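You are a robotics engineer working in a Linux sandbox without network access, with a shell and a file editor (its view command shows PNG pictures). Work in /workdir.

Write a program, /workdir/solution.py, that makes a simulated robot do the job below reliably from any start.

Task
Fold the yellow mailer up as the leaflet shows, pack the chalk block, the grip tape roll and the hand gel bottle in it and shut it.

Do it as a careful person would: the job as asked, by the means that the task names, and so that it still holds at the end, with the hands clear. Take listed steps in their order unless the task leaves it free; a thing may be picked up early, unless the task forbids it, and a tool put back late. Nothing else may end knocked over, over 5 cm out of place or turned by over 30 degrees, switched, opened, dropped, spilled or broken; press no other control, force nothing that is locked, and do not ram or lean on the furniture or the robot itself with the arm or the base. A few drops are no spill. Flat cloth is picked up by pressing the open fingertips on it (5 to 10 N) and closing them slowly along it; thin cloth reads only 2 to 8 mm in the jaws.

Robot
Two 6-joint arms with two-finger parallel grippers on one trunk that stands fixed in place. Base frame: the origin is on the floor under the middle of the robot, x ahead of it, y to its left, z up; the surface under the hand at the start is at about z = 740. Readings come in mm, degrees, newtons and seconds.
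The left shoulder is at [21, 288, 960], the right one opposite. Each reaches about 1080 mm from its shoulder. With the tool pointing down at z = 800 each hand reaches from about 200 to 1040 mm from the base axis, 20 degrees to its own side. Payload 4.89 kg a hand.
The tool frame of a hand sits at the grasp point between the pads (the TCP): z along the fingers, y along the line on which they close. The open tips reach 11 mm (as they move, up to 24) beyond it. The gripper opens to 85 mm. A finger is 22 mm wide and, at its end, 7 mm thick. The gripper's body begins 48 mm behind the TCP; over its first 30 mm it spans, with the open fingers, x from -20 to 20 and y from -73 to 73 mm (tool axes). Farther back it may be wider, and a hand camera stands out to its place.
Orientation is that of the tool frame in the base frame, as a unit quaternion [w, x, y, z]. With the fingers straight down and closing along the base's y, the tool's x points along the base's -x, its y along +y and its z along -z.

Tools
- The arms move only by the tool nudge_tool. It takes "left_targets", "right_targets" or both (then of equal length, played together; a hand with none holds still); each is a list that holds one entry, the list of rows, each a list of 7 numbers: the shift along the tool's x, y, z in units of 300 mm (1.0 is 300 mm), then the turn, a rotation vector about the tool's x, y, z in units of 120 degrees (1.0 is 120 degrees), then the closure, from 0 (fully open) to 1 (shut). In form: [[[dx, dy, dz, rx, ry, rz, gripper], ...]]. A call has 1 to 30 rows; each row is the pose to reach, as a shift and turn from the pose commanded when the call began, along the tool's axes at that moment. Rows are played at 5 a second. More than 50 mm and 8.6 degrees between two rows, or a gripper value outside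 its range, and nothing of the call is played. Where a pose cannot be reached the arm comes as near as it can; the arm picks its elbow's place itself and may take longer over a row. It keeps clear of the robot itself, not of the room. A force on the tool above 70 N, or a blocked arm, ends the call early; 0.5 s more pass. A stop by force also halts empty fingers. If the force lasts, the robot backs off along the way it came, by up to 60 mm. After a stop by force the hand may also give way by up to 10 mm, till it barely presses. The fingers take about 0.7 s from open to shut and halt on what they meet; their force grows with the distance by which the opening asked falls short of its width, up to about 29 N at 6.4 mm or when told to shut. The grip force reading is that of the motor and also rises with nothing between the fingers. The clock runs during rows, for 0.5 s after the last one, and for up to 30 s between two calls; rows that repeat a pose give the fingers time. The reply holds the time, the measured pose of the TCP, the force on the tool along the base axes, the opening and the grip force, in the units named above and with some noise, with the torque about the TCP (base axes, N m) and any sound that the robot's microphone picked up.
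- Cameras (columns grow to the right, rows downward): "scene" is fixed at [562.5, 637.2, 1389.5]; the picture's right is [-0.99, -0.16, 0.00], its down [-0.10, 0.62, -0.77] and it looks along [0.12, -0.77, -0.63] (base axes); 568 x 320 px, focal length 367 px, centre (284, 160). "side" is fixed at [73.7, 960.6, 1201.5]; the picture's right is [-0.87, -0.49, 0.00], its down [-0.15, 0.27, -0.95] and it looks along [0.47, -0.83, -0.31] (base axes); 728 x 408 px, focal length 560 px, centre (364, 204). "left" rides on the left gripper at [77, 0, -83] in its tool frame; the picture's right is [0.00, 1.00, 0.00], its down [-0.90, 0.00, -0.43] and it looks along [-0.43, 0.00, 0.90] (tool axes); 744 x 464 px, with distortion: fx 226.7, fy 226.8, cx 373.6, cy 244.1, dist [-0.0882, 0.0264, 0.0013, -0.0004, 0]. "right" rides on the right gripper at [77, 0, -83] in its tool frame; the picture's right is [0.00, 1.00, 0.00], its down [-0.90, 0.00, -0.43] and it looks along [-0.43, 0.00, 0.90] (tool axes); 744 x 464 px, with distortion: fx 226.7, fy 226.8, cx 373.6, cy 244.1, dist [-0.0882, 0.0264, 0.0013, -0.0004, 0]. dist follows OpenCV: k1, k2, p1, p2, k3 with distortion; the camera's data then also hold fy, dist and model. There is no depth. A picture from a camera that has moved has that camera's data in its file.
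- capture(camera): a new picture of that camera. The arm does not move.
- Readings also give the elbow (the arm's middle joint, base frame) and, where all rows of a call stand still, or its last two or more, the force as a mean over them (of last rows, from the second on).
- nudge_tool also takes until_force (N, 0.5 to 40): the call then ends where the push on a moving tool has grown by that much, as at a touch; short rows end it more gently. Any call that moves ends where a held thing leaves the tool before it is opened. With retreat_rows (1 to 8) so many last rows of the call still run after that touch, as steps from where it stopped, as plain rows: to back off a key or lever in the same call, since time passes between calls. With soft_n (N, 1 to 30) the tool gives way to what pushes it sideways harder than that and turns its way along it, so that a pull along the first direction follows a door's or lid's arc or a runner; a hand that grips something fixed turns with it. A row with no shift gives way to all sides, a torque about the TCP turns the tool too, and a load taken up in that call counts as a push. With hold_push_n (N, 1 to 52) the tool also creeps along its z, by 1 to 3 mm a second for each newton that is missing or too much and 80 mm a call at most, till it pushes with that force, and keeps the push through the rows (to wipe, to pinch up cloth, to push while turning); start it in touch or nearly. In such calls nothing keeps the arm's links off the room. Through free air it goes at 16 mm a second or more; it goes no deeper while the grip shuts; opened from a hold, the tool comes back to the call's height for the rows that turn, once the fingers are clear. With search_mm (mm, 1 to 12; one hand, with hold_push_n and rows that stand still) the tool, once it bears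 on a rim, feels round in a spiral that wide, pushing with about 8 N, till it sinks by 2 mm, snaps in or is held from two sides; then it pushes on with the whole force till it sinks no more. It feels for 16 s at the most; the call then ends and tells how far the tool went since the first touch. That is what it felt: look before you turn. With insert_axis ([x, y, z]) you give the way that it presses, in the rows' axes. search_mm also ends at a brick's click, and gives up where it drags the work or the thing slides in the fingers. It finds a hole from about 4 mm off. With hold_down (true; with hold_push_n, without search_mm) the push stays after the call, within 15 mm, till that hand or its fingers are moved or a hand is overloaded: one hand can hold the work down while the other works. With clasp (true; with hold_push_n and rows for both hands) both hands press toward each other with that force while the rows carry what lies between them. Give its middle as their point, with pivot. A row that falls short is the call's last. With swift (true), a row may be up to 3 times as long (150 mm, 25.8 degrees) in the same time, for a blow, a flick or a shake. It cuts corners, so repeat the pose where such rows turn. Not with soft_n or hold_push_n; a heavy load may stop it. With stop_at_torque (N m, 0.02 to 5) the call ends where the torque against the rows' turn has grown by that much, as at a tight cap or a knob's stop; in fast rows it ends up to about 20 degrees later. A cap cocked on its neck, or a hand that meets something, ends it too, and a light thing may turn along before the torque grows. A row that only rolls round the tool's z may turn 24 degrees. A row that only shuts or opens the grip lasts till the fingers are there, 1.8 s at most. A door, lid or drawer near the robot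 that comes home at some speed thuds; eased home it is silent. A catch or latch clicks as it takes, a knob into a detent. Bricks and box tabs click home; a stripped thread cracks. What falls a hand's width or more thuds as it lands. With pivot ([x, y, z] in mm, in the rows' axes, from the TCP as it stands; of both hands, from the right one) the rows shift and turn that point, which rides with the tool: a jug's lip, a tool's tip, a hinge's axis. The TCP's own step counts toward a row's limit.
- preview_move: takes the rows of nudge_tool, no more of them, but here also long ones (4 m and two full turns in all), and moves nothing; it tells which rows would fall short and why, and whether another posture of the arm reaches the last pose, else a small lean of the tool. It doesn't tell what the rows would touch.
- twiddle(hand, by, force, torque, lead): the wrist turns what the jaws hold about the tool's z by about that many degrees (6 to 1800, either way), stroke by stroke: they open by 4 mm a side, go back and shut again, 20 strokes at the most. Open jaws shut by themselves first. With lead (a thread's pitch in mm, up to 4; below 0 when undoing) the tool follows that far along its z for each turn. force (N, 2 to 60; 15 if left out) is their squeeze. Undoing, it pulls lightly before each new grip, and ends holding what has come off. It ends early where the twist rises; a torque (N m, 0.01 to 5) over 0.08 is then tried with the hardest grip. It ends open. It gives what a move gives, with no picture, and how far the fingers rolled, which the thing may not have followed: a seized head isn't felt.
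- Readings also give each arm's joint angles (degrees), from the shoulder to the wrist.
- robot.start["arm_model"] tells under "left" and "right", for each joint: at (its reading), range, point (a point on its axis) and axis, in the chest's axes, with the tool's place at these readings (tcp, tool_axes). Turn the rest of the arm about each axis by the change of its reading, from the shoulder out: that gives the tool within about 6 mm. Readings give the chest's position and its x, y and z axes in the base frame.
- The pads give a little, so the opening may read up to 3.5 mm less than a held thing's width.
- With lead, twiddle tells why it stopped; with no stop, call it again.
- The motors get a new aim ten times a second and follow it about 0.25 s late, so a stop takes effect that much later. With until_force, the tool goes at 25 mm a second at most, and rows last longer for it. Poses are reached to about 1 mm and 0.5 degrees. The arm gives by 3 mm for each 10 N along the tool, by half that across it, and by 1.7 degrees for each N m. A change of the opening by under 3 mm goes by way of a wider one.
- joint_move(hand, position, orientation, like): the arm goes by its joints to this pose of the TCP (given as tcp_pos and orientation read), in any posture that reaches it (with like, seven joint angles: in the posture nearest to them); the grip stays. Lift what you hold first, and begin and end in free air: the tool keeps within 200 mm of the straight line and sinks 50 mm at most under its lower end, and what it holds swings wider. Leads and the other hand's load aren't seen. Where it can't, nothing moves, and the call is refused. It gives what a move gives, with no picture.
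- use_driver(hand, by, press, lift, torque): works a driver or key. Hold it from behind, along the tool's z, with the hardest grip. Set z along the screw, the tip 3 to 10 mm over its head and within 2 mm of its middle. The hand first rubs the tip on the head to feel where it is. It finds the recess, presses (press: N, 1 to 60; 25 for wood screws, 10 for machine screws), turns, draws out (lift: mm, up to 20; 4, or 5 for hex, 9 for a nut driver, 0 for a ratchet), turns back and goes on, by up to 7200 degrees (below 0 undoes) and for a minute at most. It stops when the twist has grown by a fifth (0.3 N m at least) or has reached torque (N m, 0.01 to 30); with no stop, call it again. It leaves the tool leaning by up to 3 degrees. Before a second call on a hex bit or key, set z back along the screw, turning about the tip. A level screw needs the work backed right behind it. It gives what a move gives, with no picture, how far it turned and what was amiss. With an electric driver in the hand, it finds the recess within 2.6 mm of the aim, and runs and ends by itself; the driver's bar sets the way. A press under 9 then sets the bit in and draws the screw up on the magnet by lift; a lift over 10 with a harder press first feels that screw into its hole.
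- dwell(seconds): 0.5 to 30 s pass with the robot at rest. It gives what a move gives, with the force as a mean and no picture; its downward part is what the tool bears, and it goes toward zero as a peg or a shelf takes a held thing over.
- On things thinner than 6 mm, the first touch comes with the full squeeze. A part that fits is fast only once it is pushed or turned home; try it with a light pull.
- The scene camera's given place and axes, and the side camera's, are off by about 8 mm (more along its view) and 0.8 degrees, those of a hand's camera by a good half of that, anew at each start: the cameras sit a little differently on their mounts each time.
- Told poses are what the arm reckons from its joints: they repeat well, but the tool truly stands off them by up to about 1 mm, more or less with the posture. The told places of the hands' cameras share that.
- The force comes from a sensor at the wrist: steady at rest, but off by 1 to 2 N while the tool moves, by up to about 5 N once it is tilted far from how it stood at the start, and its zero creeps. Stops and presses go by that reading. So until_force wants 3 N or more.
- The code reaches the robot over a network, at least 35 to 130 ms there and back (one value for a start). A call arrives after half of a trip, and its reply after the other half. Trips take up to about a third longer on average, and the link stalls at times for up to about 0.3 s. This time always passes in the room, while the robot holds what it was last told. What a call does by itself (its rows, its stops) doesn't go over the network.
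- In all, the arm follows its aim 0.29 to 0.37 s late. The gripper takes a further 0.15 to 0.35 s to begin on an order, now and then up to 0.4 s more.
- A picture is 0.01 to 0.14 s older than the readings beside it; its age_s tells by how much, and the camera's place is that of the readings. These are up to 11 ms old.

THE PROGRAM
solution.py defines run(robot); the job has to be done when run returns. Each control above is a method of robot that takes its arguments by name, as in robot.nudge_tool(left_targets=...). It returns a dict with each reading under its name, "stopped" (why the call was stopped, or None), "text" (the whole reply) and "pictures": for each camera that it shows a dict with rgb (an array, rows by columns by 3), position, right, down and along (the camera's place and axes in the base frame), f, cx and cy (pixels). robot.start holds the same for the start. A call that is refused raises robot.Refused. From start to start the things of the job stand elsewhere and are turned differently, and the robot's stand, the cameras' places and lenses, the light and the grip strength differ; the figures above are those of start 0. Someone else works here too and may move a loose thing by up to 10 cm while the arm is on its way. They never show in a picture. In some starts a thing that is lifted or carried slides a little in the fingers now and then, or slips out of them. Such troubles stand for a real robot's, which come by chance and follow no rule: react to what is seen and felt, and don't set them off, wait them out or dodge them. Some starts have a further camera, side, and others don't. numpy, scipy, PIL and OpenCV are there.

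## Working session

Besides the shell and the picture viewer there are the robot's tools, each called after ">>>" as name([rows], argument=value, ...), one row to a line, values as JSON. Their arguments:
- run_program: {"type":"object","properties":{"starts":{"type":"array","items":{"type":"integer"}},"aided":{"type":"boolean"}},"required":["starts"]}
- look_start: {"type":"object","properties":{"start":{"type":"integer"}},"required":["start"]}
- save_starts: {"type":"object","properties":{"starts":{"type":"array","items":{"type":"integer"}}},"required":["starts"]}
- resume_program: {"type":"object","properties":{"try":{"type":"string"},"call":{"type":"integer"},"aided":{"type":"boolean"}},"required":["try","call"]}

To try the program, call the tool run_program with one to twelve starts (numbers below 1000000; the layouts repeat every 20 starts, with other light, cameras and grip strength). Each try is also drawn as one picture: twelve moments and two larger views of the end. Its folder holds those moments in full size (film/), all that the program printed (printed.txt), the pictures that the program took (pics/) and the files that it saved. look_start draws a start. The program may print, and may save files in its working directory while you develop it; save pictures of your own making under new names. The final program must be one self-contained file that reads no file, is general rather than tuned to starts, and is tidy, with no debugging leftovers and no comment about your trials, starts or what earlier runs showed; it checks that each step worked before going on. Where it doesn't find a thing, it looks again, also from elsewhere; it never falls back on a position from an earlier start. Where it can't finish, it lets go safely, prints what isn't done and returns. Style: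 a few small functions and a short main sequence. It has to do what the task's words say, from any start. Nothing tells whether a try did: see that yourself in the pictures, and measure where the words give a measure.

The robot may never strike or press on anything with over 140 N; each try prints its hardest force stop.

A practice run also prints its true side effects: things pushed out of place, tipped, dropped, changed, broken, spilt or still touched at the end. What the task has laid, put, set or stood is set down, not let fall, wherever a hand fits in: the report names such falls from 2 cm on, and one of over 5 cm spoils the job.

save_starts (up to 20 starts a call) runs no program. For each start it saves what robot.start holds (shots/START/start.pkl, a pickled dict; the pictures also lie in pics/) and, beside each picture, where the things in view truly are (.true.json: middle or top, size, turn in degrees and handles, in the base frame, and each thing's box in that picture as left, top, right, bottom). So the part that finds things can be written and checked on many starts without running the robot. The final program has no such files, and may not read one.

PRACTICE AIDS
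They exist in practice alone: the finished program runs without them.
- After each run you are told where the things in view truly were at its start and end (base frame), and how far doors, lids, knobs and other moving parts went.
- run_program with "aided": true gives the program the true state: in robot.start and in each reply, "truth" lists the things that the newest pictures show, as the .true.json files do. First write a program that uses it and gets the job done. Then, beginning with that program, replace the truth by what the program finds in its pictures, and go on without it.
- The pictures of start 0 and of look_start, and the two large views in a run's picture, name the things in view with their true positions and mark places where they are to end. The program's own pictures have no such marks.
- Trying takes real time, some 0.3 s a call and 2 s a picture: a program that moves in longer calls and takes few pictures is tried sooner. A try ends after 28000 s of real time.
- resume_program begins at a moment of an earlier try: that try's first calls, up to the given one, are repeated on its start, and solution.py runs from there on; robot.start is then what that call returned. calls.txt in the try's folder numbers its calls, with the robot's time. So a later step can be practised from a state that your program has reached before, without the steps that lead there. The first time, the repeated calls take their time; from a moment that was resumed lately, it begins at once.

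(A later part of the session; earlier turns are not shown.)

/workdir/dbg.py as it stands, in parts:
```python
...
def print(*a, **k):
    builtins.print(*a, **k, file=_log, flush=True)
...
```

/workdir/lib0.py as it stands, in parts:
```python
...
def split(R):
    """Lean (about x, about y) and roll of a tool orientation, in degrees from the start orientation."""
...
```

>>> run_program(starts=[18,0,10,17,5,8,14,12], aided=true)

```text
start 18: the program ran to its end; ended at 563 s after 235 calls; force stops 0; side effects: none; picture: runs/037_start18/film.png
truly, at the start (base frame, mm): yellow mailer middle [629.0, 56.0, 741.0], turned -95.0 degrees; chalk block middle [527.0, -310.0, 755.0], turned 124.0 degrees; yellow mailer inside top [633.0, 55.0, 743.0], turned -95.0 degrees; grip tape roll middle [633.0, -220.0, 752.0], turned -27.0 degrees; hand gel bottle middle [755.0, -178.0, 751.0], turned 43.0 degrees; yellow mailer front wall middle [544.0, 63.0, 741.0], turned to 0.0 degrees (shut 90.0, open 0.0); yellow mailer left front ear middle [555.0, 184.0, 741.0], turned to -0.0 degrees (shut 90.0, open 0.0); yellow mailer left outer wall middle [640.0, 181.0, 741.0], turned to -0.0 degrees (shut 90.0, open 0.0); yellow mailer left wall top middle [643.0, 212.0, 741.0], turned to 0.0 degrees (shut 90.0, open 0.0); yellow mailer left inner wall middle [646.0, 242.0, 741.0], turned to 0.0 degrees (shut 90.0, open 0.0); yellow mailer right front ear middle [534.0, -57.0, 741.0], turned to -0.0 degrees (shut 90.0, open 0.0); yellow mailer back wall middle [716.0, 48.0, 741.0], turned to -0.0 degrees (shut 90.0, open 0.0); yellow mailer left back ear middle [725.0, 169.0, 741.0], turned to 0.0 degrees (shut 90.0, open 0.0); vinyl hand weight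 middle [594.0, -490.0, 764.0], turned 0.0 degrees; yellow mailer right outer wall middle [619.0, -70.0, 741.0], turned to -0.0 degrees (shut 90.0, open 0.0); vinyl hand weight middle [506.0, -490.0, 761.0], turned 0.0 degrees
truly, at the end (base frame, mm): yellow mailer middle [565.0, 39.0, 741.0], turned -90.0 degrees; chalk block middle [574.0, 47.0, 758.0], turned -180.0 degrees; yellow mailer inside top [569.0, 39.0, 743.0], turned -90.0 degrees; grip tape roll middle [557.0, -12.0, 755.0], turned 45.0 degrees; hand gel bottle middle [570.0, 94.0, 754.0], turned 2.0 degrees; yellow mailer left wall top middle [565.0, 134.0, 797.0], turned to 85.9 degrees (shut 90.0, open 0.0); yellow mailer right wall top middle [565.0, -56.0, 797.0], turned to 80.8 degrees (shut 90.0, open 0.0); yellow mailer left front ear middle [530.0, 134.0, 770.0], turned to 89.5 degrees (shut 90.0, open 0.0); yellow mailer right front ear middle [530.0, -56.0, 770.0], turned to 89.5 degrees (shut 90.0, open 0.0); yellow mailer left outer wall middle [565.0, 137.0, 769.0], turned to 89.5 degrees (shut 90.0, open 0.0); yellow mailer left lid wing middle [565.0, 126.0, 774.0], turned to 88.9 degrees (shut 90.0, open 0.0); yellow mailer left inner wall middle [565.0, 130.0, 770.0], turned to 93.4 degrees (shut 90.0, open 0.0); yellow mailer right outer wall middle [565.0, -60.0, 769.0], turned to 89.6 degrees (shut 90.0, open 0.0); yellow mailer right inner wall middle [565.0, -53.0, 771.0], turned to 98.3 degrees (shut 90.0, open 0.0); yellow mailer right lid wing middle [565.0, -48.0, 774.0], turned to 88.9 degrees (shut 90.0, open 0.0); yellow mailer left back ear middle [598.0, 134.0, 767.0], turned to 89.5 degrees (shut 90.0, open 0.0)
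truly, parts that move: yellow mailer front wall turns from 90 (shut) to 0 (open) degrees: 0 at the start, -0.2 to 146.9 on the way, 85.4 at the end; yellow mailer left front ear turns from 90 (shut) to 0 (open) degrees: -0 at the start, -28 to 146 on the way, 89.5 at the end; yellow mailer left outer wall turns from 90 (shut) to 0 (open) degrees: -0 at the start, -0 to 90.4 on the way, 89.5 at the end; yellow mailer left wall top turns from 90 (shut) to 0 (open) degrees: 0 at the start, 0 to 93.2 on the way, 85.9 at the end; yellow mailer left inner wall turns from 90 (shut) to 0 (open) degrees: 0 at the start, 0 to 110 on the way, 93.4 at the end; yellow mailer right front ear turns from 90 (shut) to 0 (open) degrees: -0 at the start, -28 to 147.1 on the way, 89.5 at the end; yellow mailer back wall turns from 90 (shut) to 0 (open) degrees: -0 at the start, -0.4 to 140.1 on the way, 91.4 at the end; yellow mailer left back ear turns from 90 (shut) to 0 (open) degrees: 0 at the start, -8.7 to 142 on the way, 89.5 at the end

start 0: the program ran to its end; ended at 615 s after 248 calls; force stops 0; side effects: none; picture: runs/037_start0/film.png
truly, at the start (base frame, mm): yellow mailer middle [641.0, -12.0, 741.0], turned 57.0 degrees; chalk block middle [600.0, -236.0, 755.0], turned -159.0 degrees; yellow mailer inside top [638.0, -10.0, 743.0], turned 57.0 degrees; grip tape roll middle [454.0, -252.0, 752.0], turned 126.0 degrees; hand gel bottle middle [739.0, -265.0, 751.0], turned 152.0 degrees; vinyl hand weight middle [456.0, -490.0, 761.0], turned 0.0 degrees; vinyl hand weight middle [544.0, -490.0, 764.0], turned 0.0 degrees; yellow mailer right lid wing middle [553.0, 172.0, 741.0], turned to 0.0 degrees (shut 90.0, open 0.0); yellow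 mailer lid middle [496.0, 81.0, 741.0], turned to -0.0 degrees (shut 90.0, open 0.0); yellow mailer right back ear middle [634.0, 136.0, 741.0], turned to 0.0 degrees (shut 90.0, open 0.0); yellow mailer back wall middle [568.0, 35.0, 741.0], turned to -0.0 degrees (shut 90.0, open 0.0); yellow mailer tuck flap middle [428.0, 124.0, 741.0], turned to -0.0 degrees (shut 90.0, open 0.0); vinyl hand weight middle [632.0, -490.0, 761.0], turned 0.0 degrees; yellow mailer right outer wall middle [709.0, 95.0, 741.0], turned to -0.0 degrees (shut 90.0, open 0.0); yellow mailer left lid wing middle [438.0, -9.0, 741.0], turned to 0.0 degrees (shut 90.0, open 0.0); yellow mailer right wall top middle [725.0, 121.0, 741.0], turned to 0.0 degrees (shut 90.0, open 0.0)
truly, at the end (base frame, mm): yellow mailer middle [566.0, 18.0, 741.0], turned -91.0 degrees; chalk block middle [576.0, 23.0, 758.0], turned 179.0 degrees; yellow mailer inside top [570.0, 18.0, 743.0], turned -91.0 degrees; grip tape roll middle [558.0, -32.0, 755.0], turned -167.0 degrees; hand gel bottle middle [577.0, 71.0, 754.0], turned 179.0 degrees; yellow mailer left wall top middle [567.0, 113.0, 797.0], turned to 86.1 degrees (shut 90.0, open 0.0); yellow mailer right wall top middle [565.0, -77.0, 797.0], turned to 81.8 degrees (shut 90.0, open 0.0); yellow mailer left front ear middle [531.0, 113.0, 770.0], turned to 89.5 degrees (shut 90.0, open 0.0); yellow mailer right front ear middle [529.0, -77.0, 770.0], turned to 89.5 degrees (shut 90.0, open 0.0); yellow mailer left outer wall middle [567.0, 116.0, 769.0], turned to 89.5 degrees (shut 90.0, open 0.0); yellow mailer right outer wall middle [565.0, -81.0, 769.0], turned to 89.5 degrees (shut 90.0, open 0.0); yellow mailer right inner wall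 middle [565.0, -73.0, 770.0], turned to 97.4 degrees (shut 90.0, open 0.0); yellow mailer left inner wall middle [566.0, 109.0, 770.0], turned to 93.1 degrees (shut 90.0, open 0.0); yellow mailer left lid wing middle [567.0, 105.0, 774.0], turned to 88.9 degrees (shut 90.0, open 0.0); yellow mailer right lid wing middle [565.0, -69.0, 774.0], turned to 89.8 degrees (shut 90.0, open 0.0); yellow mailer left back ear middle [599.0, 113.0, 767.0], turned to 89.5 degrees (shut 90.0, open 0.0)
truly, parts that move: yellow mailer right lid wing turns from 90 (shut) to 0 (open) degrees: 0 at the start, -10.4 to 156.5 on the way, 89.8 at the end; yellow mailer lid turns from 90 (shut) to 0 (open) degrees: -0 at the start, -4.9 to 91.8 on the way, 91.8 at the end; yellow mailer right back ear turns from 90 (shut) to 0 (open) degrees: 0 at the start, -9 to 142.7 on the way, 89.5 at the end; yellow mailer back wall turns from 90 (shut) to 0 (open) degrees: -0 at the start, -0.3 to 140.3 on the way, 90.5 at the end; yellow mailer tuck flap turns from 90 (shut) to 0 (open) degrees: -0 at the start, -0 to 108.8 on the way, 87.5 at the end; yellow mailer right outer wall turns from 90 (shut) to 0 (open) degrees: -0 at the start, -0.2 to 90.4 on the way, 89.5 at the end; yellow mailer left lid wing turns from 90 (shut) to 0 (open) degrees: 0 at the start, -0.1 to 154.2 on the way, 88.9 at the end; yellow mailer right wall top turns from 90 (shut) to 0 (open) degrees: 0 at the start, 0 to 84.4 on the way, 81.8 at the end

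start 10: the program ran to its end; ended at 129 s after 62 calls; force stops 0; side effects: kit box is still touched; picture: runs/037_start10/film.png
truly, at the start (base frame, mm): yellow mailer middle [560.0, 189.0, 741.0], turned -112.0 degrees; chalk block middle [684.0, -58.0, 755.0], turned -162.0 degrees; yellow mailer inside top [564.0, 187.0, 743.0], turned -112.0 degrees; grip tape roll middle [811.0, -66.0, 752.0], turned -85.0 degrees; hand gel bottle middle [560.0, -152.0, 751.0], turned -52.0 degrees; vinyl hand weight middle [544.0, -290.0, 764.0], turned 0.0 degrees; yellow mailer left outer wall middle [607.0, 306.0, 741.0], turned to -0.0 degrees (shut 90.0, open 0.0); yellow mailer left wall top middle [618.0, 335.0, 741.0], turned to 0.0 degrees (shut 90.0, open 0.0); yellow mailer left inner wall middle [630.0, 363.0, 741.0], turned to 0.0 degrees (shut 90.0, open 0.0); vinyl hand weight middle [632.0, -290.0, 761.0], turned 0.0 degrees; vinyl hand weight middle [456.0, -290.0, 761.0], turned 0.0 degrees; yellow mailer left front ear middle [526.0, 333.0, 741.0], turned to -0.0 degrees (shut 90.0, open 0.0); yellow mailer left back ear middle [684.0, 270.0, 741.0], turned to 0.0 degrees (shut 90.0, open 0.0); yellow mailer right inner wall middle [491.0, 15.0, 741.0], turned to 0.0 degrees (shut 90.0, open 0.0); yellow mailer right wall top middle [502.0, 43.0, 741.0], turned to 0.0 degrees (shut 90.0, open 0.0); yellow mailer right back ear middle [595.0, 45.0, 741.0], turned to 0.0 degrees (shut 90.0, open 0.0)
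truly, at the end (base frame, mm): yellow mailer middle [406.0, 229.0, 741.0], turned -90.0 degrees; chalk block middle [684.0, -58.0, 755.0], turned -162.0 degrees; yellow mailer inside top [410.0, 229.0, 743.0], turned -90.0 degrees; grip tape roll middle [811.0, -66.0, 752.0], turned -85.0 degrees; hand gel bottle middle [560.0, -152.0, 751.0], turned -52.0 degrees; yellow mailer left outer wall middle [406.0, 355.0, 741.0], turned to 0.0 degrees (shut 90.0, open 0.0); yellow mailer back wall middle [470.0, 229.0, 769.0], turned to 79.8 degrees (shut 90.0, open 0.0); yellow mailer left back ear middle [470.0, 350.0, 767.0], turned to -0.7 degrees (shut 90.0, open 0.0); yellow mailer left wall top middle [406.0, 386.0, 742.0], turned to 0.0 degrees (shut 90.0, open 0.0); yellow mailer front wall middle [320.0, 229.0, 741.0], turned to -0.2 degrees (shut 90.0, open 0.0); yellow mailer right front ear middle [320.0, 108.0, 741.0], turned to -0.0 degrees (shut 90.0, open 0.0); yellow mailer left lid wing middle [484.0, 336.0, 854.0], turned to 0.0 degrees (shut 90.0, open 0.0); yellow mailer left front ear middle [321.0, 350.0, 741.0], turned to 0.0 degrees (shut 90.0, open 0.0); yellow mailer lid middle [484.0, 229.0, 852.0], turned to 1.1 degrees (shut 90.0, open 0.0); yellow mailer left inner wall middle [406.0, 416.0, 742.0], turned to -0.0 degrees (shut 90.0, open 0.0); yellow mailer right outer wall middle [406.0, 103.0, 742.0], turned to 0.0 degrees (shut 90.0, open 0.0)
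truly, parts that move: yellow mailer left outer wall turns from 90 (shut) to 0 (open) degrees: -0 at the start, -0 to -0 on the way, 0 at the end; yellow mailer left wall top turns from 90 (shut) to 0 (open) degrees: 0 at the start, 0 to 0 on the way, 0 at the end; yellow mailer left inner wall turns from 90 (shut) to 0 (open) degrees: 0 at the start, 0 to 0 on the way, -0 at the end; yellow mailer left front ear turns from 90 (shut) to 0 (open) degrees: -0 at the start, -0 to -0 on the way, 0 at the end; yellow mailer left back ear turns from 90 (shut) to 0 (open) degrees: 0 at the start, -6.8 to 0 on the way, -0.7 at the end; yellow mailer right inner wall turns from 90 (shut) to 0 (open) degrees: 0 at the start, 0 to 0 on the way, -0 at the end; yellow mailer right wall top turns from 90 (shut) to 0 (open) degrees: 0 at the start, 0 to 1.4 on the way, 0.7 at the end; yellow mailer right back ear turns from 90 (shut) to 0 (open) degrees: 0 at the start, -6.8 to 0 on the way, -0.7 at the end

start 17: the program ran to its end; ended at 563 s after 230 calls; force stops 0; side effects: none; picture: runs/037_start17/film.png
truly, at the start (base frame, mm): yellow mailer middle [732.0, 28.0, 741.0], turned -78.0 degrees; chalk block middle [670.0, -273.0, 755.0], turned -99.0 degrees; yellow mailer inside top [736.0, 28.0, 743.0], turned -78.0 degrees; grip tape roll middle [1002.0, -115.0, 752.0], turned 145.0 degrees; hand gel bottle middle [855.0, -244.0, 751.0], turned -176.0 degrees; yellow mailer left front ear middle [624.0, 129.0, 741.0], turned to -0.0 degrees (shut 90.0, open 0.0); yellow mailer left outer wall middle [706.0, 151.0, 741.0], turned to -0.0 degrees (shut 90.0, open 0.0); yellow mailer left wall top middle [700.0, 181.0, 741.0], turned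 to 0.0 degrees (shut 90.0, open 0.0); yellow mailer left inner wall middle [693.0, 211.0, 741.0], turned to 0.0 degrees (shut 90.0, open 0.0); yellow mailer front wall middle [647.0, 10.0, 741.0], turned to 0.0 degrees (shut 90.0, open 0.0); yellow mailer left back ear middle [790.0, 164.0, 741.0], turned to 0.0 degrees (shut 90.0, open 0.0); vinyl hand weight middle [656.0, -440.0, 761.0], turned 0.0 degrees; yellow mailer back wall middle [817.0, 45.0, 741.0], turned to -0.0 degrees (shut 90.0, open 0.0); vinyl hand weight middle [744.0, -440.0, 764.0], turned 0.0 degrees; yellow mailer left lid wing middle [879.0, 168.0, 741.0], turned to 0.0 degrees (shut 90.0, open 0.0); yellow mailer right front ear middle [673.0, -108.0, 741.0], turned to -0.0 degrees (shut 90.0, open 0.0)
truly, at the end (base frame, mm): yellow mailer middle [669.0, 19.0, 741.0], turned -91.0 degrees; chalk block middle [678.0, 27.0, 758.0], turned 179.0 degrees; yellow mailer inside top [673.0, 19.0, 743.0], turned -91.0 degrees; grip tape roll middle [662.0, -31.0, 755.0], turned -143.0 degrees; hand gel bottle middle [679.0, 74.0, 754.0], turned 178.0 degrees; yellow mailer right wall top middle [667.0, -76.0, 797.0], turned to 81.0 degrees (shut 90.0, open 0.0); yellow mailer left wall top middle [671.0, 114.0, 797.0], turned to 84.2 degrees (shut 90.0, open 0.0); yellow mailer right front ear middle [632.0, -75.0, 770.0], turned to 89.5 degrees (shut 90.0, open 0.0); yellow mailer left front ear middle [636.0, 115.0, 770.0], turned to 89.5 degrees (shut 90.0, open 0.0); yellow mailer right outer wall middle [667.0, -80.0, 769.0], turned to 89.5 degrees (shut 90.0, open 0.0); yellow mailer left outer wall middle [671.0, 117.0, 769.0], turned to 89.5 degrees (shut 90.0, open 0.0); yellow mailer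 right inner wall middle [667.0, -73.0, 771.0], turned to 98.2 degrees (shut 90.0, open 0.0); yellow mailer right lid wing middle [667.0, -68.0, 774.0], turned to 89.0 degrees (shut 90.0, open 0.0); yellow mailer left lid wing middle [671.0, 106.0, 774.0], turned to 89.0 degrees (shut 90.0, open 0.0); yellow mailer left inner wall middle [671.0, 110.0, 770.0], turned to 95.0 degrees (shut 90.0, open 0.0); yellow mailer right back ear middle [699.0, -77.0, 767.0], turned to 89.5 degrees (shut 90.0, open 0.0)
truly, parts that move: yellow mailer left front ear turns from 90 (shut) to 0 (open) degrees: -0 at the start, -27.9 to 146.4 on the way, 89.5 at the end; yellow mailer left outer wall turns from 90 (shut) to 0 (open) degrees: -0 at the start, -0 to 90.4 on the way, 89.5 at the end; yellow mailer left wall top turns from 90 (shut) to 0 (open) degrees: 0 at the start, 0 to 91.8 on the way, 84.2 at the end; yellow mailer left inner wall turns from 90 (shut) to 0 (open) degrees: 0 at the start, 0 to 110.1 on the way, 95 at the end; yellow mailer front wall turns from 90 (shut) to 0 (open) degrees: 0 at the start, 0 to 146.8 on the way, 84.7 at the end; yellow mailer left back ear turns from 90 (shut) to 0 (open) degrees: 0 at the start, -9.6 to 142 on the way, 89.5 at the end; yellow mailer back wall turns from 90 (shut) to 0 (open) degrees: -0 at the start, -0.2 to 140.6 on the way, 91.4 at the end; yellow mailer left lid wing turns from 90 (shut) to 0 (open) degrees: 0 at the start, 0 to 155.4 on the way, 89 at the end

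start 5: the program ran to its end; ended at 362 s after 154 calls; force stops 0; side effects: kit box left side is still touched; kit box left inner is still touched; picture: runs/037_start5/film.png
truly, at the start (base frame, mm): yellow mailer middle [736.0, 240.0, 741.0], turned -84.0 degrees; chalk block middle [644.0, -88.0, 755.0], turned -65.0 degrees; yellow mailer inside top [740.0, 240.0, 743.0], turned -84.0 degrees; grip tape roll middle [768.0, -119.0, 752.0], turned -16.0 degrees; hand gel bottle middle [888.0, 3.0, 751.0], turned -40.0 degrees; vinyl hand weight middle [694.0, -290.0, 764.0], turned 0.0 degrees; vinyl hand weight middle [606.0, -290.0, 761.0], turned 0.0 degrees; vinyl hand weight middle [782.0, -290.0, 761.0], turned 0.0 degrees; thumb nut middle [650.0, -404.0, 749.0], turned -90.0 degrees; thumb nut middle [738.0, -404.0, 749.0], turned -90.0 degrees; vinyl hand weight middle [870.0, -290.0, 764.0], turned 0.0 degrees; yellow mailer left front ear middle [639.0, 352.0, 741.0], turned to -0.0 degrees (shut 90.0, open 0.0); yellow mailer left outer wall middle [724.0, 365.0, 741.0], turned to -0.0 degrees (shut 90.0, open 0.0); yellow mailer left wall top middle [721.0, 396.0, 741.0], turned to 0.0 degrees (shut 90.0, open 0.0); yellow mailer front wall middle [650.0, 232.0, 741.0], turned to 0.0 degrees (shut 90.0, open 0.0); yellow mailer left inner wall middle [718.0, 426.0, 741.0], turned to 0.0 degrees (shut 90.0, open 0.0)
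truly, at the end (base frame, mm): yellow mailer middle [562.0, 166.0, 782.0], turned -90.0 degrees; chalk block middle [644.0, -88.0, 755.0], turned -65.0 degrees; yellow mailer inside top [566.0, 165.0, 784.0], turned -90.0 degrees; grip tape roll middle [768.0, -119.0, 752.0], turned -16.0 degrees; hand gel bottle middle [888.0, 3.0, 751.0], turned -40.0 degrees; yellow mailer left outer wall middle [562.0, 258.0, 827.0], turned to 89.1 degrees (shut 90.0, open 0.0); yellow mailer left inner wall middle [562.0, 247.0, 828.0], turned to 97.1 degrees (shut 90.0, open 0.0); yellow mailer left wall top middle [562.0, 250.0, 855.0], turned to 74.3 degrees (shut 90.0, open 0.0); yellow mailer left front ear middle [527.0, 254.0, 827.0], turned to 89.4 degrees (shut 90.0, open 0.0); yellow mailer left back ear middle [598.0, 254.0, 827.0], turned to 89.4 degrees (shut 90.0, open 0.0); yellow mailer right wall top middle [562.0, 62.0, 820.0], turned to 78.9 degrees (shut 90.0, open 0.0); yellow mailer right inner wall middle [562.0, 71.0, 795.0], turned to 100.2 degrees (shut 90.0, open 0.0); yellow mailer front wall middle [501.0, 161.0, 809.0], turned to 85.0 degrees (shut 90.0, open 0.0); yellow mailer right front ear middle [527.0, 67.0, 794.0], turned to 89.5 degrees (shut 90.0, open 0.0); yellow mailer right outer wall middle [562.0, 64.0, 792.0], turned to 89.5 degrees (shut 90.0, open 0.0); yellow mailer lid middle [632.0, 146.0, 893.0], turned to 0.7 degrees (shut 90.0, open 0.0)
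truly, parts that move: yellow mailer left front ear turns from 90 (shut) to 0 (open) degrees: -0 at the start, -27.9 to 145.5 on the way, 89.4 at the end; yellow mailer left outer wall turns from 90 (shut) to 0 (open) degrees: -0 at the start, -0 to 90.2 on the way, 89.1 at the end; yellow mailer left wall top turns from 90 (shut) to 0 (open) degrees: 0 at the start, 0 to 90.7 on the way, 74.3 at the end; yellow mailer front wall turns from 90 (shut) to 0 (open) degrees: 0 at the start, -0.2 to 146.8 on the way, 85 at the end; yellow mailer left inner wall turns from 90 (shut) to 0 (open) degrees: 0 at the start, 0 to 97.1 on the way, 97.1 at the end; yellow mailer left back ear turns from 90 (shut) to 0 (open) degrees: 0 at the start, -6.9 to 141.8 on the way, 89.4 at the end; yellow mailer right outer wall turns from 90 (shut) to 0 (open) degrees: -0 at the start, -0.2 to 90.5 on the way, 89.5 at the end; yellow mailer right wall top turns from 90 (shut) to 0 (open) degrees: 0 at the start, 0 to 80.2 on the way, 78.9 at the end

start 8: the program ran to its end; ended at 569 s after 229 calls; force stops 0; side effects: none; picture: runs/037_start8/film.png
truly, at the start (base frame, mm): yellow mailer middle [533.0, 141.0, 741.0], turned -99.0 degrees; chalk block middle [615.0, -193.0, 755.0], turned -151.0 degrees; yellow mailer inside top [537.0, 140.0, 743.0], turned -99.0 degrees; grip tape roll middle [647.0, -72.0, 752.0], turned -41.0 degrees; hand gel bottle middle [784.0, -107.0, 751.0], turned -82.0 degrees; vinyl hand weight middle [594.0, -340.0, 764.0], turned 0.0 degrees; vinyl hand weight middle [506.0, -340.0, 761.0], turned 0.0 degrees; yellow mailer left back ear middle [637.0, 246.0, 741.0], turned to 0.0 degrees (shut 90.0, open 0.0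); yellow mailer left outer wall middle [553.0, 265.0, 741.0], turned to -0.0 degrees (shut 90.0, open 0.0); yellow mailer back wall middle [619.0, 127.0, 741.0], turned to -0.0 degrees (shut 90.0, open 0.0); vinyl hand weight middle [682.0, -340.0, 761.0], turned 0.0 degrees; yellow mailer left wall top middle [558.0, 296.0, 741.0], turned to 0.0 degrees (shut 90.0, open 0.0); yellow mailer left lid wing middle [721.0, 219.0, 741.0], turned to 0.0 degrees (shut 90.0, open 0.0); yellow mailer left inner wall middle [563.0, 326.0, 741.0], turned to 0.0 degrees (shut 90.0, open 0.0); yellow mailer lid middle [702.0, 113.0, 741.0], turned to -0.0 degrees (shut 90.0, open 0.0); yellow mailer left front ear middle [469.0, 274.0, 741.0], turned to -0.0 degrees (shut 90.0, open 0.0)
truly, at the end (base frame, mm): yellow mailer middle [564.0, 182.0, 741.0], turned -91.0 degrees; chalk block middle [575.0, 191.0, 758.0], turned 179.0 degrees; yellow mailer inside top [568.0, 182.0, 743.0], turned -91.0 degrees; grip tape roll middle [556.0, 134.0, 755.0], turned 15.0 degrees; hand gel bottle middle [576.0, 239.0, 754.0], turned 179.0 degrees; yellow mailer right wall top middle [563.0, 87.0, 797.0], turned to 83.9 degrees (shut 90.0, open 0.0); yellow mailer left wall top middle [566.0, 278.0, 797.0], turned to 87.4 degrees (shut 90.0, open 0.0); yellow mailer right front ear middle [528.0, 88.0, 770.0], turned to 89.5 degrees (shut 90.0, open 0.0); yellow mailer left front ear middle [531.0, 278.0, 770.0], turned to 89.5 degrees (shut 90.0, open 0.0); yellow mailer right outer wall middle [563.0, 84.0, 769.0], turned to 89.5 degrees (shut 90.0, open 0.0); yellow mailer left outer wall middle [566.0, 281.0, 769.0], turned to 89.5 degrees (shut 90.0, open 0.0); yellow mailer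 right inner wall middle [563.0, 91.0, 770.0], turned to 95.3 degrees (shut 90.0, open 0.0); yellow mailer right lid wing middle [563.0, 96.0, 774.0], turned to 91.0 degrees (shut 90.0, open 0.0); yellow mailer left inner wall middle [566.0, 274.0, 770.0], turned to 91.8 degrees (shut 90.0, open 0.0); yellow mailer left lid wing middle [565.0, 269.0, 774.0], turned to 91.8 degrees (shut 90.0, open 0.0); yellow mailer right back ear middle [595.0, 87.0, 767.0], turned to 89.5 degrees (shut 90.0, open 0.0)
truly, parts that move: yellow mailer left back ear turns from 90 (shut) to 0 (open) degrees: 0 at the start, -12.3 to 142.5 on the way, 89.5 at the end; yellow mailer left outer wall turns from 90 (shut) to 0 (open) degrees: -0 at the start, -0 to 90.3 on the way, 89.5 at the end; yellow mailer back wall turns from 90 (shut) to 0 (open) degrees: -0 at the start, -0.6 to 141.8 on the way, 91.4 at the end; yellow mailer left wall top turns from 90 (shut) to 0 (open) degrees: 0 at the start, 0 to 96 on the way, 87.4 at the end; yellow mailer left lid wing turns from 90 (shut) to 0 (open) degrees: 0 at the start, 0 to 159.8 on the way, 91.8 at the end; yellow mailer left inner wall turns from 90 (shut) to 0 (open) degrees: 0 at the start, 0 to 108.9 on the way, 91.8 at the end; yellow mailer lid turns from 90 (shut) to 0 (open) degrees: -0 at the start, -5.3 to 90.9 on the way, 90.9 at the end; yellow mailer left front ear turns from 90 (shut) to 0 (open) degrees: -0 at the start, -29.9 to 145.9 on the way, 89.5 at the end

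start 14: the program ran to its end; ended at 284 s after 126 calls; force stops 0; side effects: kit box right side is still touched; kit box right inner is still touched; kit box front is still touched; picture: runs/037_start14/film.png
truly, at the start (base frame, mm): yellow mailer middle [550.0, 14.0, 741.0], turned -75.0 degrees; chalk block middle [453.0, -217.0, 755.0], turned 118.0 degrees; yellow mailer inside top [554.0, 15.0, 743.0], turned -75.0 degrees; grip tape roll middle [781.0, -125.0, 752.0], turned -128.0 degrees; hand gel bottle middle [554.0, -299.0, 751.0], turned 38.0 degrees; vinyl hand weight middle [544.0, -440.0, 764.0], turned 0.0 degrees; vinyl hand weight middle [632.0, -440.0, 761.0], turned 0.0 degrees; vinyl hand weight middle [456.0, -440.0, 761.0], turned 0.0 degrees; vinyl hand weight middle [720.0, -440.0, 764.0], turned 0.0 degrees; yellow mailer left outer wall middle [518.0, 136.0, 741.0], turned to -0.0 degrees (shut 90.0, open 0.0); yellow mailer left back ear middle [601.0, 153.0, 741.0], turned to 0.0 degrees (shut 90.0, open 0.0); yellow mailer left wall top middle [510.0, 166.0, 741.0], turned to 0.0 degrees (shut 90.0, open 0.0); thumb nut middle [588.0, -554.0, 749.0], turned -90.0 degrees; yellow mailer back wall middle [634.0, 37.0, 741.0], turned to -0.0 degrees (shut 90.0, open 0.0); yellow mailer left inner wall middle [502.0, 195.0, 741.0], turned to 0.0 degrees (shut 90.0, open 0.0); thumb nut middle [500.0, -554.0, 749.0], turned -90.0 degrees
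truly, at the end (base frame, mm): yellow mailer middle [399.0, 77.0, 794.0], turned -89.0 degrees; chalk block middle [453.0, -217.0, 755.0], turned 118.0 degrees; yellow mailer inside top [403.0, 77.0, 793.0], turned -89.0 degrees; grip tape roll middle [781.0, -125.0, 752.0], turned -128.0 degrees; hand gel bottle middle [554.0, -299.0, 751.0], turned 38.0 degrees; yellow mailer right front ear middle [386.0, -18.0, 838.0], turned to 89.6 degrees (shut 90.0, open 0.0); yellow mailer right inner wall middle [416.0, -15.0, 819.0], turned to 108.9 degrees (shut 90.0, open 0.0); yellow mailer right outer wall middle [415.0, -21.0, 817.0], turned to 89.9 degrees (shut 90.0, open 0.0); yellow mailer right wall top middle [431.0, -18.0, 841.0], turned to 71.2 degrees (shut 90.0, open 0.0); yellow mailer front wall middle [361.0, 76.0, 850.0], turned to 83.1 degrees (shut 90.0, open 0.0); yellow mailer right back ear middle [446.0, -18.0, 799.0], turned to 89.5 degrees (shut 90.0, open 0.0); yellow mailer left front ear middle [382.0, 175.0, 838.0], turned to 82.0 degrees (shut 90.0, open 0.0); yellow mailer left back ear middle [443.0, 177.0, 797.0], turned to 79.8 degrees (shut 90.0, open 0.0); yellow mailer left outer wall middle [397.0, 203.0, 793.0], turned to 0.4 degrees (shut 90.0, open 0.0); yellow mailer back wall middle [465.0, 78.0, 783.0], turned to 84.3 degrees (shut 90.0, open 0.0); yellow mailer right lid wing middle [520.0, -28.0, 851.0], turned to 1.0 degrees (shut 90.0, open 0.0)
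truly, parts that move: yellow mailer left outer wall turns from 90 (shut) to 0 (open) degrees: -0 at the start, -0 to 1.6 on the way, 0.4 at the end; yellow mailer left back ear turns from 90 (shut) to 0 (open) degrees: 0 at the start, -17.6 to 142.8 on the way, 79.8 at the end; yellow mailer left wall top turns from 90 (shut) to 0 (open) degrees: 0 at the start, 0 to 0 on the way, -0 at the end; yellow mailer back wall turns from 90 (shut) to 0 (open) degrees: -0 at the start, -0.4 to 143.8 on the way, 84.3 at the end; yellow mailer left inner wall turns from 90 (shut) to 0 (open) degrees: 0 at the start, 0 to 0 on the way, -0 at the end; yellow mailer right outer wall turns from 90 (shut) to 0 (open) degrees: -0 at the start, -0.2 to 90.4 on the way, 89.9 at the end; yellow mailer right wall top turns from 90 (shut) to 0 (open) degrees: 0 at the start, 0 to 94.6 on the way, 71.2 at the end; yellow mailer right inner wall turns from 90 (shut) to 0 (open) degrees: 0 at the start, 0 to 109.1 on the way, 108.9 at the end

start 12: the program crashed; ended at 468 s after 198 calls; force stops 0; side effects: none; picture: runs/037_start12/film.png
truly, at the start (base frame, mm): yellow mailer middle [762.0, 132.0, 741.0], turned -75.0 degrees; chalk block middle [907.0, -31.0, 755.0], turned 33.0 degrees; yellow mailer inside top [766.0, 133.0, 743.0], turned -75.0 degrees; grip tape roll middle [799.0, -197.0, 752.0], turned 82.0 degrees; hand gel bottle middle [950.0, -199.0, 751.0], turned -48.0 degrees; yellow mailer left front ear middle [649.0, 227.0, 741.0], turned to -0.0 degrees (shut 90.0, open 0.0); yellow mailer front wall middle [679.0, 110.0, 741.0], turned to 0.0 degrees (shut 90.0, open 0.0); yellow mailer left outer wall middle [731.0, 254.0, 741.0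], turned to -0.0 degrees (shut 90.0, open 0.0); yellow mailer left wall top middle [723.0, 283.0, 741.0], turned to 0.0 degrees (shut 90.0, open 0.0); vinyl hand weight middle [656.0, -340.0, 761.0], turned 0.0 degrees; yellow mailer left inner wall middle [715.0, 313.0, 741.0], turned to 0.0 degrees (shut 90.0, open 0.0); yellow mailer right front ear middle [710.0, -7.0, 741.0], turned to -0.0 degrees (shut 90.0, open 0.0); vinyl hand weight middle [744.0, -340.0, 764.0], turned 0.0 degrees; yellow mailer left back ear middle [814.0, 270.0, 741.0], turned to 0.0 degrees (shut 90.0, open 0.0); yellow mailer back wall middle [846.0, 153.0, 741.0], turned to -0.0 degrees (shut 90.0, open 0.0); yellow mailer right outer wall middle [794.0, 10.0, 741.0], turned to -0.0 degrees (shut 90.0, open 0.0)
truly, at the end (base frame, mm): yellow mailer middle [639.0, 203.0, 741.0], turned -89.0 degrees; chalk block middle [680.0, 67.0, 755.0], turned 0.0 degrees; yellow mailer inside top [643.0, 203.0, 743.0], turned -89.0 degrees; grip tape roll middle [665.0, 9.0, 752.0], turned 156.0 degrees; hand gel bottle middle [644.0, 256.0, 754.0], turned 4.0 degrees; yellow mailer left wall top middle [637.0, 298.0, 797.0], turned to 84.8 degrees (shut 90.0, open 0.0); yellow mailer left lid wing middle [706.0, 311.0, 855.0], turned to -0.0 degrees (shut 90.0, open 0.0); yellow mailer left front ear middle [601.0, 297.0, 770.0], turned to 89.5 degrees (shut 90.0, open 0.0); yellow mailer lid middle [708.0, 204.0, 854.0], turned to 1.0 degrees (shut 90.0, open 0.0); yellow mailer left inner wall middle [637.0, 294.0, 770.0], turned to 94.4 degrees (shut 90.0, open 0.0); yellow mailer left outer wall middle [637.0, 301.0, 769.0], turned to 89.5 degrees (shut 90.0, open 0.0); yellow mailer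 tuck flap middle [715.0, 205.0, 935.0], turned to 0.6 degrees (shut 90.0, open 0.0); yellow mailer front wall middle [578.0, 201.0, 769.0], turned to 84.6 degrees (shut 90.0, open 0.0); yellow mailer left back ear middle [672.0, 299.0, 770.0], turned to 89.5 degrees (shut 90.0, open 0.0); yellow mailer back wall middle [701.0, 204.0, 769.0], turned to 84.3 degrees (shut 90.0, open 0.0); yellow mailer right wall top middle [641.0, 107.0, 797.0], turned to 79.3 degrees (shut 90.0, open 0.0)
truly, parts that move: yellow mailer left front ear turns from 90 (shut) to 0 (open) degrees: -0 at the start, -28.2 to 145.2 on the way, 89.5 at the end; yellow mailer front wall turns from 90 (shut) to 0 (open) degrees: 0 at the start, -0.1 to 146.9 on the way, 84.6 at the end; yellow mailer left outer wall turns from 90 (shut) to 0 (open) degrees: -0 at the start, -0 to 90.4 on the way, 89.5 at the end; yellow mailer left wall top turns from 90 (shut) to 0 (open) degrees: 0 at the start, 0 to 89.2 on the way, 84.8 at the end; yellow mailer left inner wall turns from 90 (shut) to 0 (open) degrees: 0 at the start, 0 to 109.5 on the way, 94.4 at the end; yellow mailer right front ear turns from 90 (shut) to 0 (open) degrees: -0 at the start, -28.2 to 144.5 on the way, 89.5 at the end; yellow mailer left back ear turns from 90 (shut) to 0 (open) degrees: 0 at the start, -11.1 to 142.7 on the way, 89.5 at the end; yellow mailer back wall turns from 90 (shut) to 0 (open) degrees: -0 at the start, -0.4 to 141.3 on the way, 84.3 at the end
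Traceback (most recent call last):
  File "solution.py", line 1055, in run
    shut_box(arms, find_box(arms, box))
                   ~~~~~~~~^^^^^^^^^^^
  File "solution.py", line 801, in find_box
    box = Frame(*search_outline(views, FOOT, (x - 120, x + 120), (y - 120, y + 120), np.arange(yaw - 45, yaw + 46, 3)))
                 ~~~~~~~~~~~~~~^^^^^^^^^^^^^^^^^^^^^^^^^^^^^^^^^^^^^^^^^^^^^^^^^^^^^^^^^^^^^^^^^^^^^^^^^^^^^^^^^^^^^^^
  File "solution.py", line 239, in search_outline
    np.add.at(pattern, (cells[:, 0], cells[:, 1]), -np.sign(distance))
    ~~~~~~~~~^^^^^^^^^^^^^^^^^^^^^^^^^^^^^^^^^^^^^^^^^^^^^^^^^^^^^^^^^
IndexError: index 59 is out of bounds for axis 0 with size 59
```

```bash
cd /workdir
cat > lt <<'E'
#!/bin/bash
# lt RUN N [width]: tail of a log without the angles that rarely matter
grep -v -E "^ \[|^route|calibrated|notches" runs/$1/log.txt | tail -${2:-10} | sed -E 's/ (lfear|rfear|lbear|rbear|lowall|rowall|llwing|rlwing|tflap)=-?[0-9]+//g; s/\.0([],])/\1/g; s/ +/ /g' | cut -c1-${3:-230}
E
chmod +x lt; ./lt 037_start10 7; echo; ./lt 037_start5 12; echo; ./lt 037_start14 12; echo; ./lt 037_start12 26
```

```text
#48 back done t110 | bwall=81 lid=1 rwtop=1 [396, 230, 742] -89.0
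#51 seen [396.3 229.8 -88.7] 184 [ 0.3 -0.2 0.3]
#55 seen [405.9 229. -90.3] 196 [-0.1 -0. -0.3]
#58 held t126 | l [-45 15 3] d[-1.2 3.4 9.9] F[ 1.6 0.8 33. ] g0 | bwall=80 lid=1 [406, 229, 741] -90.0
 #59: right hand out of reach, approached as far as the arm can: row 14 (row 14: the arm would meet the other arm; short by 7.0 mm and 4.0 degrees)
FAILED a pose is out of reach
#59 failed t129 | l [-45 15 3] d[-1.2 3.4 9.9] F[ 1.4 0.9 33.2] g0 | r [ 58 -135 62] d[0. 0. 0.] F[ 0.9 -1.6 -0.4] g0 | bwall=80 lid=1 [406, 229, 741] -90.0

#133 dragged t308 | r [168 -8 28] d[-0.3 0.2 -1.6] F[-0.4 0. 0.6] g10 | bwall=84 fwall=85 lid=1 riwall=100 rwtop=80 [558, 157, 741] -90.0
#137 held t319 | r [103 -7 7] d[-1.1 1.6 6.9] F[-1.7 -0.2 16.2] g0 | bwall=84 fwall=85 lid=1 riwall=100 rwtop=79 [558, 157, 741] -90.0
#140 seen [556.2 157.3 -89.9] 63 [-1.8 0.3 0.1]
#142 side up t330 | l [-111 -44 66] d[-1. 0.3 0.4] F[-2.3 -3.1 1. ] g0 | bwall=84 fwall=85 liwall=3 lwtop=4 riwall=100 rwtop=79 [560, 156, 741] -91.0
#143 side over t336 | l [-53 -4 68] d[-0.7 0.7 0.6] F[-0.2 -1.1 2.4] g0 | bwall=84 fwall=85 liwall=12 lwtop=68 riwall=100 rwtop=79 [560, 156, 741] -91.0
#144 astride t341 | l [-81 -5 24] d[-0.4 0.4 0.6] F[ 0.8 -0.7 2.6] g53 | fwall=85 liwall=38 lwtop=89 riwall=100 rwtop=79 [559, 156, 741] -91.0
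#146 pinched t348 | l [-95 -4 27] d[-0.5 1.1 0.8] F[ 1.2 -0.4 1.3] g18 | liwall=83 lwtop=84 lid=1 riwall=100 rwtop=79 [562, 161, 743] -90.0
#147 slid t351 | l [-95 -4 24] d[-0.6 1.2 12.1] F[-1.7 -7.7 30.7] g17 | liwall=86 lwtop=81 lid=1 riwall=100 rwtop=79 [562, 161, 741] -90.0
#150 pressed t359 | l [-96 11 49] d[-0.9 0.9 0.1] F[-0.3 -0.3 0.7] g17 | fwall=85 liwall=92 lwtop=78 lid=1 riwall=100 rwtop=79 [578, 166, 758] -90.0
#151 seated t361 | l [-96 -5 75] d[-1.2 0.4 -0.3] F[-0.1 -0.1 -0.7] g15 | fwall=85 liwall=97 lwtop=74 lid=1 riwall=100 rwtop=79 [562, 166, 782] -90.0
FAILED the tabs of the left wall did not click home
#151 failed t361 | l [-96 -5 75] d[-1.2 0.4 -0.3] F[-0.1 -0.1 -0.7] g15 | r [32 -8 99] d[ 0.1 -0.4 -1.1] F[-1.2 -0.8 0.2] g0 | fwall=85 liwall=97 lwtop=74 lid=1 riwall=100 rwtop=79 [562, 166, 782] -90.0

#106 back nudged t234 | r [118 61 120] d[0.5 1.1 0.1] F[-1. 1.2 -0.7] g0 | bwall=92 fwall=84 lid=2 [406, 76, 741] -89.0
#108 front nudged t241 | r [ 60 -70 46] d[ 0.4 0.1 -0.1] F[-0.6 -2.7 -0.6] g0 | bwall=85 fwall=92 lid=1 [406, 76, 741] -89.0
#112 seen [405.2 77.1 -89.2] 86 [-0.8 1.1 -0.2]
#114 side up t253 | r [110 -44 65] d[ 0.1 0.1 -0.1] F[ 0.8 -2.5 0.3] g0 | bwall=82 fwall=86 riwall=3 rwtop=4 [407, 76, 741] -88.0
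#115 side over t258 | r [52 -5 67] d[0.1 0.2 0.4] F[-0.1 -1.7 2.5] g0 | bwall=83 fwall=86 lid=1 riwall=15 rwtop=66 [407, 76, 741] -88.0
#116 astride t263 | r [81 -4 24] d[0.6 0.5 0.3] F[-0.9 -0.8 1.9] g53 | bwall=85 fwall=86 riwall=32 rwtop=94 [407, 76, 741] -88.0
#118 pinched t270 | r [95 -4 27] d[-0.2 0.8 0.7] F[-0.8 -1.1 0.2] g19 | bwall=86 fwall=86 lid=1 riwall=75 rwtop=88 [410, 73, 743] -89.0
#119 slid t273 | r [95 -5 24] d[ 0.1 0.4 11.9] F[ 5.5 -6.6 31.4] g19 | bwall=86 fwall=86 lid=1 riwall=77 rwtop=87 [409, 73, 741] -89.0
#122 pressed t281 | r [94 10 53] d[-0.7 -0.4 3.8] F[ 0.9 -6.2 11.1] g10 | bwall=84 fwall=83 riwall=109 rwtop=71 [411, 78, 774] -88.0
#123 seated t283 | r [95 -5 74] d[ 0.4 0.3 -0.8] F[ 0. -0.6 -1.2] g9 | bwall=84 fwall=83 riwall=109 rwtop=71 [399, 77, 794] -89.0
FAILED the tabs of the right wall did not click home
#123 failed t283 | l [-30 -8 100] d[0.1 0.3 0.1] F[-0.5 -0.5 0.8] g0 | r [95 -5 74] d[ 0.4 0.3 -0.8] F[ 0. -0.6 -1.2] g9 | bwall=84 fwall=83 riwall=109 rwtop=71 [399, 77, 794] -89.0

#147 astride t346 | l [-80 -5 24] d[ 0.4 -0.2 0.7] F[ 1.6 -0.4 2.6] g53 | fwall=85 liwall=40 lwtop=88 riwall=100 rwtop=80 [611, 183, 741] -91.0
#149 pinched t354 | l [-95 -5 26] d[-0.2 0.4 0.1] F[ 0.6 -0.3 0.8] g9 | liwall=110 lwtop=70 lid=1 riwall=100 rwtop=80 [613, 183, 742] -90.0
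 #150: heard: click, click
#150 slid t357 | l [-95 -4 17] d[0.2 1.5 5. ] F[-0.1 -1. 13.2] g9 | liwall=100 lwtop=81 lid=1 riwall=100 rwtop=80 [613, 183, 741] -90.0
#153 pressed t364 | l [-94 10 58] d[0.6 0.1 8.7] F[ 0.7 -5.3 20.3] g0 | liwall=94 lwtop=86 lid=1 riwall=100 rwtop=80 [613, 183, 741] -90.0
#154 seated t366 | l [-95 -5 75] d[ 0. 0.1 -0.1] F[-0.1 -0.3 0.2] g0 | liwall=94 lwtop=86 lid=1 riwall=100 rwtop=80 [613, 183, 741] -90.0
#157 dragged t378 | l [28 53 30] d[-0.3 0.5 0.1] F[-0. -0.8 0. ] g10 | bwall=84 fwall=85 liwall=95 lwtop=86 lid=1 rwtop=80 [672, 60, 742] -90.0
#161 seen [673.7 58.5 -89.9] 135 [ 1.7 -1.5 0.1]
item hand gel bottle [ 951.9 -199.6 310.7] [ 951.4 -199.8 312.3] ([950, -199, 751], -48.0)
#166 gripped t394 | r [258 278 12] d[-0.6 0.7 0.2] F[ 0. 0.7 -1.2] g41 | fwall=85 liwall=94 lwtop=85 lid=1 [672, 60, 741] -90.0
#167 over t399 | r [-28 7 86] d[-0.3 0.4 0.8] F[ 1.1 0.5 -1.7] g41 | bwall=84 fwall=85 liwall=94 lwtop=85 lid=1 rwtop=80 [672, 60, 741] -90.0
 #169: stopped in row 7 (right hand): the force on the tool changed by as much as was asked; the commanded pose now lies on the row's line, as far along as the tool got
#169 down t403 | r [-28 7 8] d[0. 0. 0.] F[ 0.5 0.7 -0.6] g40 | bwall=84 fwall=85 liwall=94 lwtop=85 lid=1 riwall=100 rwtop=80 [672, 60, 741] -90.0
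#173 packed t414 | r [235 0 110] d[-0.4 0.1 -0.1] F[ 0.7 -0. -0.2] g40 | liwall=94 lwtop=85 riwall=100 rwtop=80 [672, 60, 741] -90.0
item chalk block [907.4 -31.6 33.9] [906.6 -31.3 34.2] ([907, -31, 755], 33.0)
#178 gripped t423 | r [ 89 232 19] d[-0.7 -0.4 0.4] F[ 0.8 0.2 -1.8] g50 | bwall=84 liwall=94 lwtop=85 lid=1 riwall=100 [672, 60, 741] -90.0
#179 over t428 | r [13 6 86] d[-0.6 -0.8 0.9] F[ 1.4 0.5 -1.7] g50 | liwall=94 lwtop=85 riwall=100 rwtop=80 [639, 199, 742] -89.0
 #181: stopped in row 7 (right hand): the force on the tool changed by as much as was asked; the commanded pose now lies on the row's line, as far along as the tool got
#181 down t432 | r [13 7 13] d[0. 0. 0.] F[ 0.1 -0.6 0.8] g50 | liwall=94 lwtop=85 riwall=100 rwtop=80 [639, 199, 741] -89.0
#185 packed t442 | r [236 -1 108] d[ 0.6 -1.2 -2.3] F[-0. -0.1 -0.6] g40 | bwall=84 fwall=85 liwall=94 lwtop=85 lid=1 rwtop=79 [639, 203, 741] -89.0
item grip tape roll [ 800.2 -196.9 114.1] [ 799.3 -196.6 -159.6] ([799, -197, 752], 82.0)
#190 gripped t451 | r [256 124 18] d[ 0.8 -0.9 -0.9] F[ 0.7 -0.1 -1.6] g51 | fwall=85 liwall=94 lwtop=85 lid=1 [639, 203, 741] -89.0
#191 over t456 | r [50 -9 85] d[ 0.7 -0.4 -0.3] F[ 0.1 0.2 -1.3] g51 | liwall=94 lwtop=85 lid=1 riwall=100 rwtop=79 [639, 203, 741] -89.0
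#193 down t459 | r [50 -9 11] d[0.6 0. 0.4] F[-0.6 -0.2 -0.3] g51 | liwall=94 lwtop=85 riwall=100 rwtop=79 [639, 203, 741] -89.0
#195 packed t466 | r [236 0 109] d[ 0.5 -0.3 -1.4] F[-0.1 -0.2 -0.2] g40 | bwall=84 fwall=85 liwall=94 lwtop=85 lid=1 rwtop=79 [639, 203, 741] -89.0
#198 seen [667.7 59.7 -71. ] 15 [ 28.7 -143.3 18. ]
```

```bash
cd /workdir && for s in 18 0 17 5 8 14 12; do echo == $s; grep -E "side over|astride|pinched|slid|seated" runs/037_start$s/log.txt | python3 -c "
import sys,re
for l in sys.stdin:
    h=re.search(r'\| (\w) \[',l).group(1); g=lambda k:(re.search(' '+k+r'=(-?\d+)',l) or [0,'-'])[1]
    print(l.split()[1][:4],h,'g'+re.search(r' g(\d+)',l).group(1),'o',g(h+'owall'),'t',g(h+'wtop'),'i',g(h+'iwall'),'w',g('fwall'),g('bwall'),end=' | ' if 'seated' not in l else '\n')
"; done
```

```text
== 18
side r g0 o 90 t 68 i 14 w 86 81 | astr r g52 o 87 t 83 i 45 w 86 83 | pinc r g9 o 90 t 72 i 108 w 86 - | slid r g10 o 90 t 80 i 101 w 86 - | seat r g0 o 90 t 84 i 95 w 86 -
side l g0 o 90 t 67 i 13 w 86 84 | astr l g53 o 88 t 93 i 34 w 86 - | pinc l g9 o 90 t 70 i 110 w - - | slid l g10 o 90 t 81 i 100 w - - | seat l g0 o 89 t 89 i 91 w - -
== 0
side r g0 o 90 t 66 i 14 w 85 81 | astr r g53 o 87 t 83 i 44 w 85 83 | pinc r g9 o 90 t 70 i 110 w 85 - | slid r g9 o 90 t 80 i 100 w 85 84 | seat r g0 o 90 t 84 i 95 w 85 -
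side l g0 o 90 t 68 i 13 w 85 84 | astr l g53 o 88 t 92 i 34 w 85 - | pinc l g9 o 90 t 70 i 110 w - - | slid l g10 o 90 t 80 i 100 w 85 - | seat l g0 o 89 t 88 i 91 w - -
== 17
side r g0 o 90 t 65 i 14 w 85 81 | astr r g52 o 87 t 84 i 43 w 85 83 | pinc r g9 o 90 t 71 i 109 w 85 - | slid r g10 o 90 t 80 i 100 w 85 - | seat r g0 o 90 t 83 i 96 w 85 -
side l g0 o 90 t 67 i 13 w 85 84 | astr l g52 o 88 t 91 i 36 w 85 - | pinc l g9 o 90 t 70 i 110 w - - | slid l g10 o 90 t 81 i 100 w - - | seat l g0 o 89 t 86 i 93 w - -
== 5
side r g0 o 90 t 67 i 14 w 85 80 | astr r g53 o 87 t 77 i 50 w 85 82 | pinc r g9 o 90 t 70 i 110 w 85 - | slid r g9 o 90 t 72 i 108 w 85 83 | seat r g0 o 90 t 80 i 99 w 85 -
side l g0 o 90 t 68 i 12 w 85 84 | astr l g53 o 87 t 89 i 38 w 85 - | pinc l g18 o 89 t 84 i 83 w - - | slid l g17 o 89 t 81 i 86 w - - | seat l g15 o 89 t 74 i 97 w 85 -
== 8
side r g0 o 90 t 61 i 20 w 86 82 | astr r g52 o 87 t 89 i 38 w 86 84 | pinc r g9 o 90 t 71 i 109 w 86 - | slid r g10 o 90 t 80 i 100 w 86 - | seat r g0 o 90 t 85 i 94 w 86 -
side l g0 o 90 t 68 i 13 w 86 85 | astr l g52 o 89 t 96 i 31 w 86 - | pinc l g9 o 90 t 71 i 109 w - - | slid l g10 o 90 t 81 i 100 w 86 - | seat l g0 o 89 t 89 i 90 w - -
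== 14
side r g0 o 90 t 66 i 15 w 86 83 | astr r g53 o 88 t 94 i 32 w 86 85 | pinc r g19 o 89 t 88 i 75 w 86 86 | slid r g19 o 89 t 87 i 77 w 86 86 | seat r g9 o 90 t 71 i 109 w 83 84
== 12
side r g0 o 90 t 62 i 19 w 85 81 | astr r g52 o 87 t 80 i 49 w 85 82 | pinc r g9 o 90 t 70 i 110 w 85 - | slid r g9 o 90 t 74 i 106 w 85 - | seat r g0 o 90 t 81 i 98 w 85 -
side l g0 o 90 t 67 i 13 w 85 84 | astr l g53 o 87 t 88 i 40 w 85 - | pinc l g9 o 90 t 70 i 110 w - - | slid l g9 o 90 t 81 i 100 w - - | seat l g0 o 89 t 86 i 94 w - -
```

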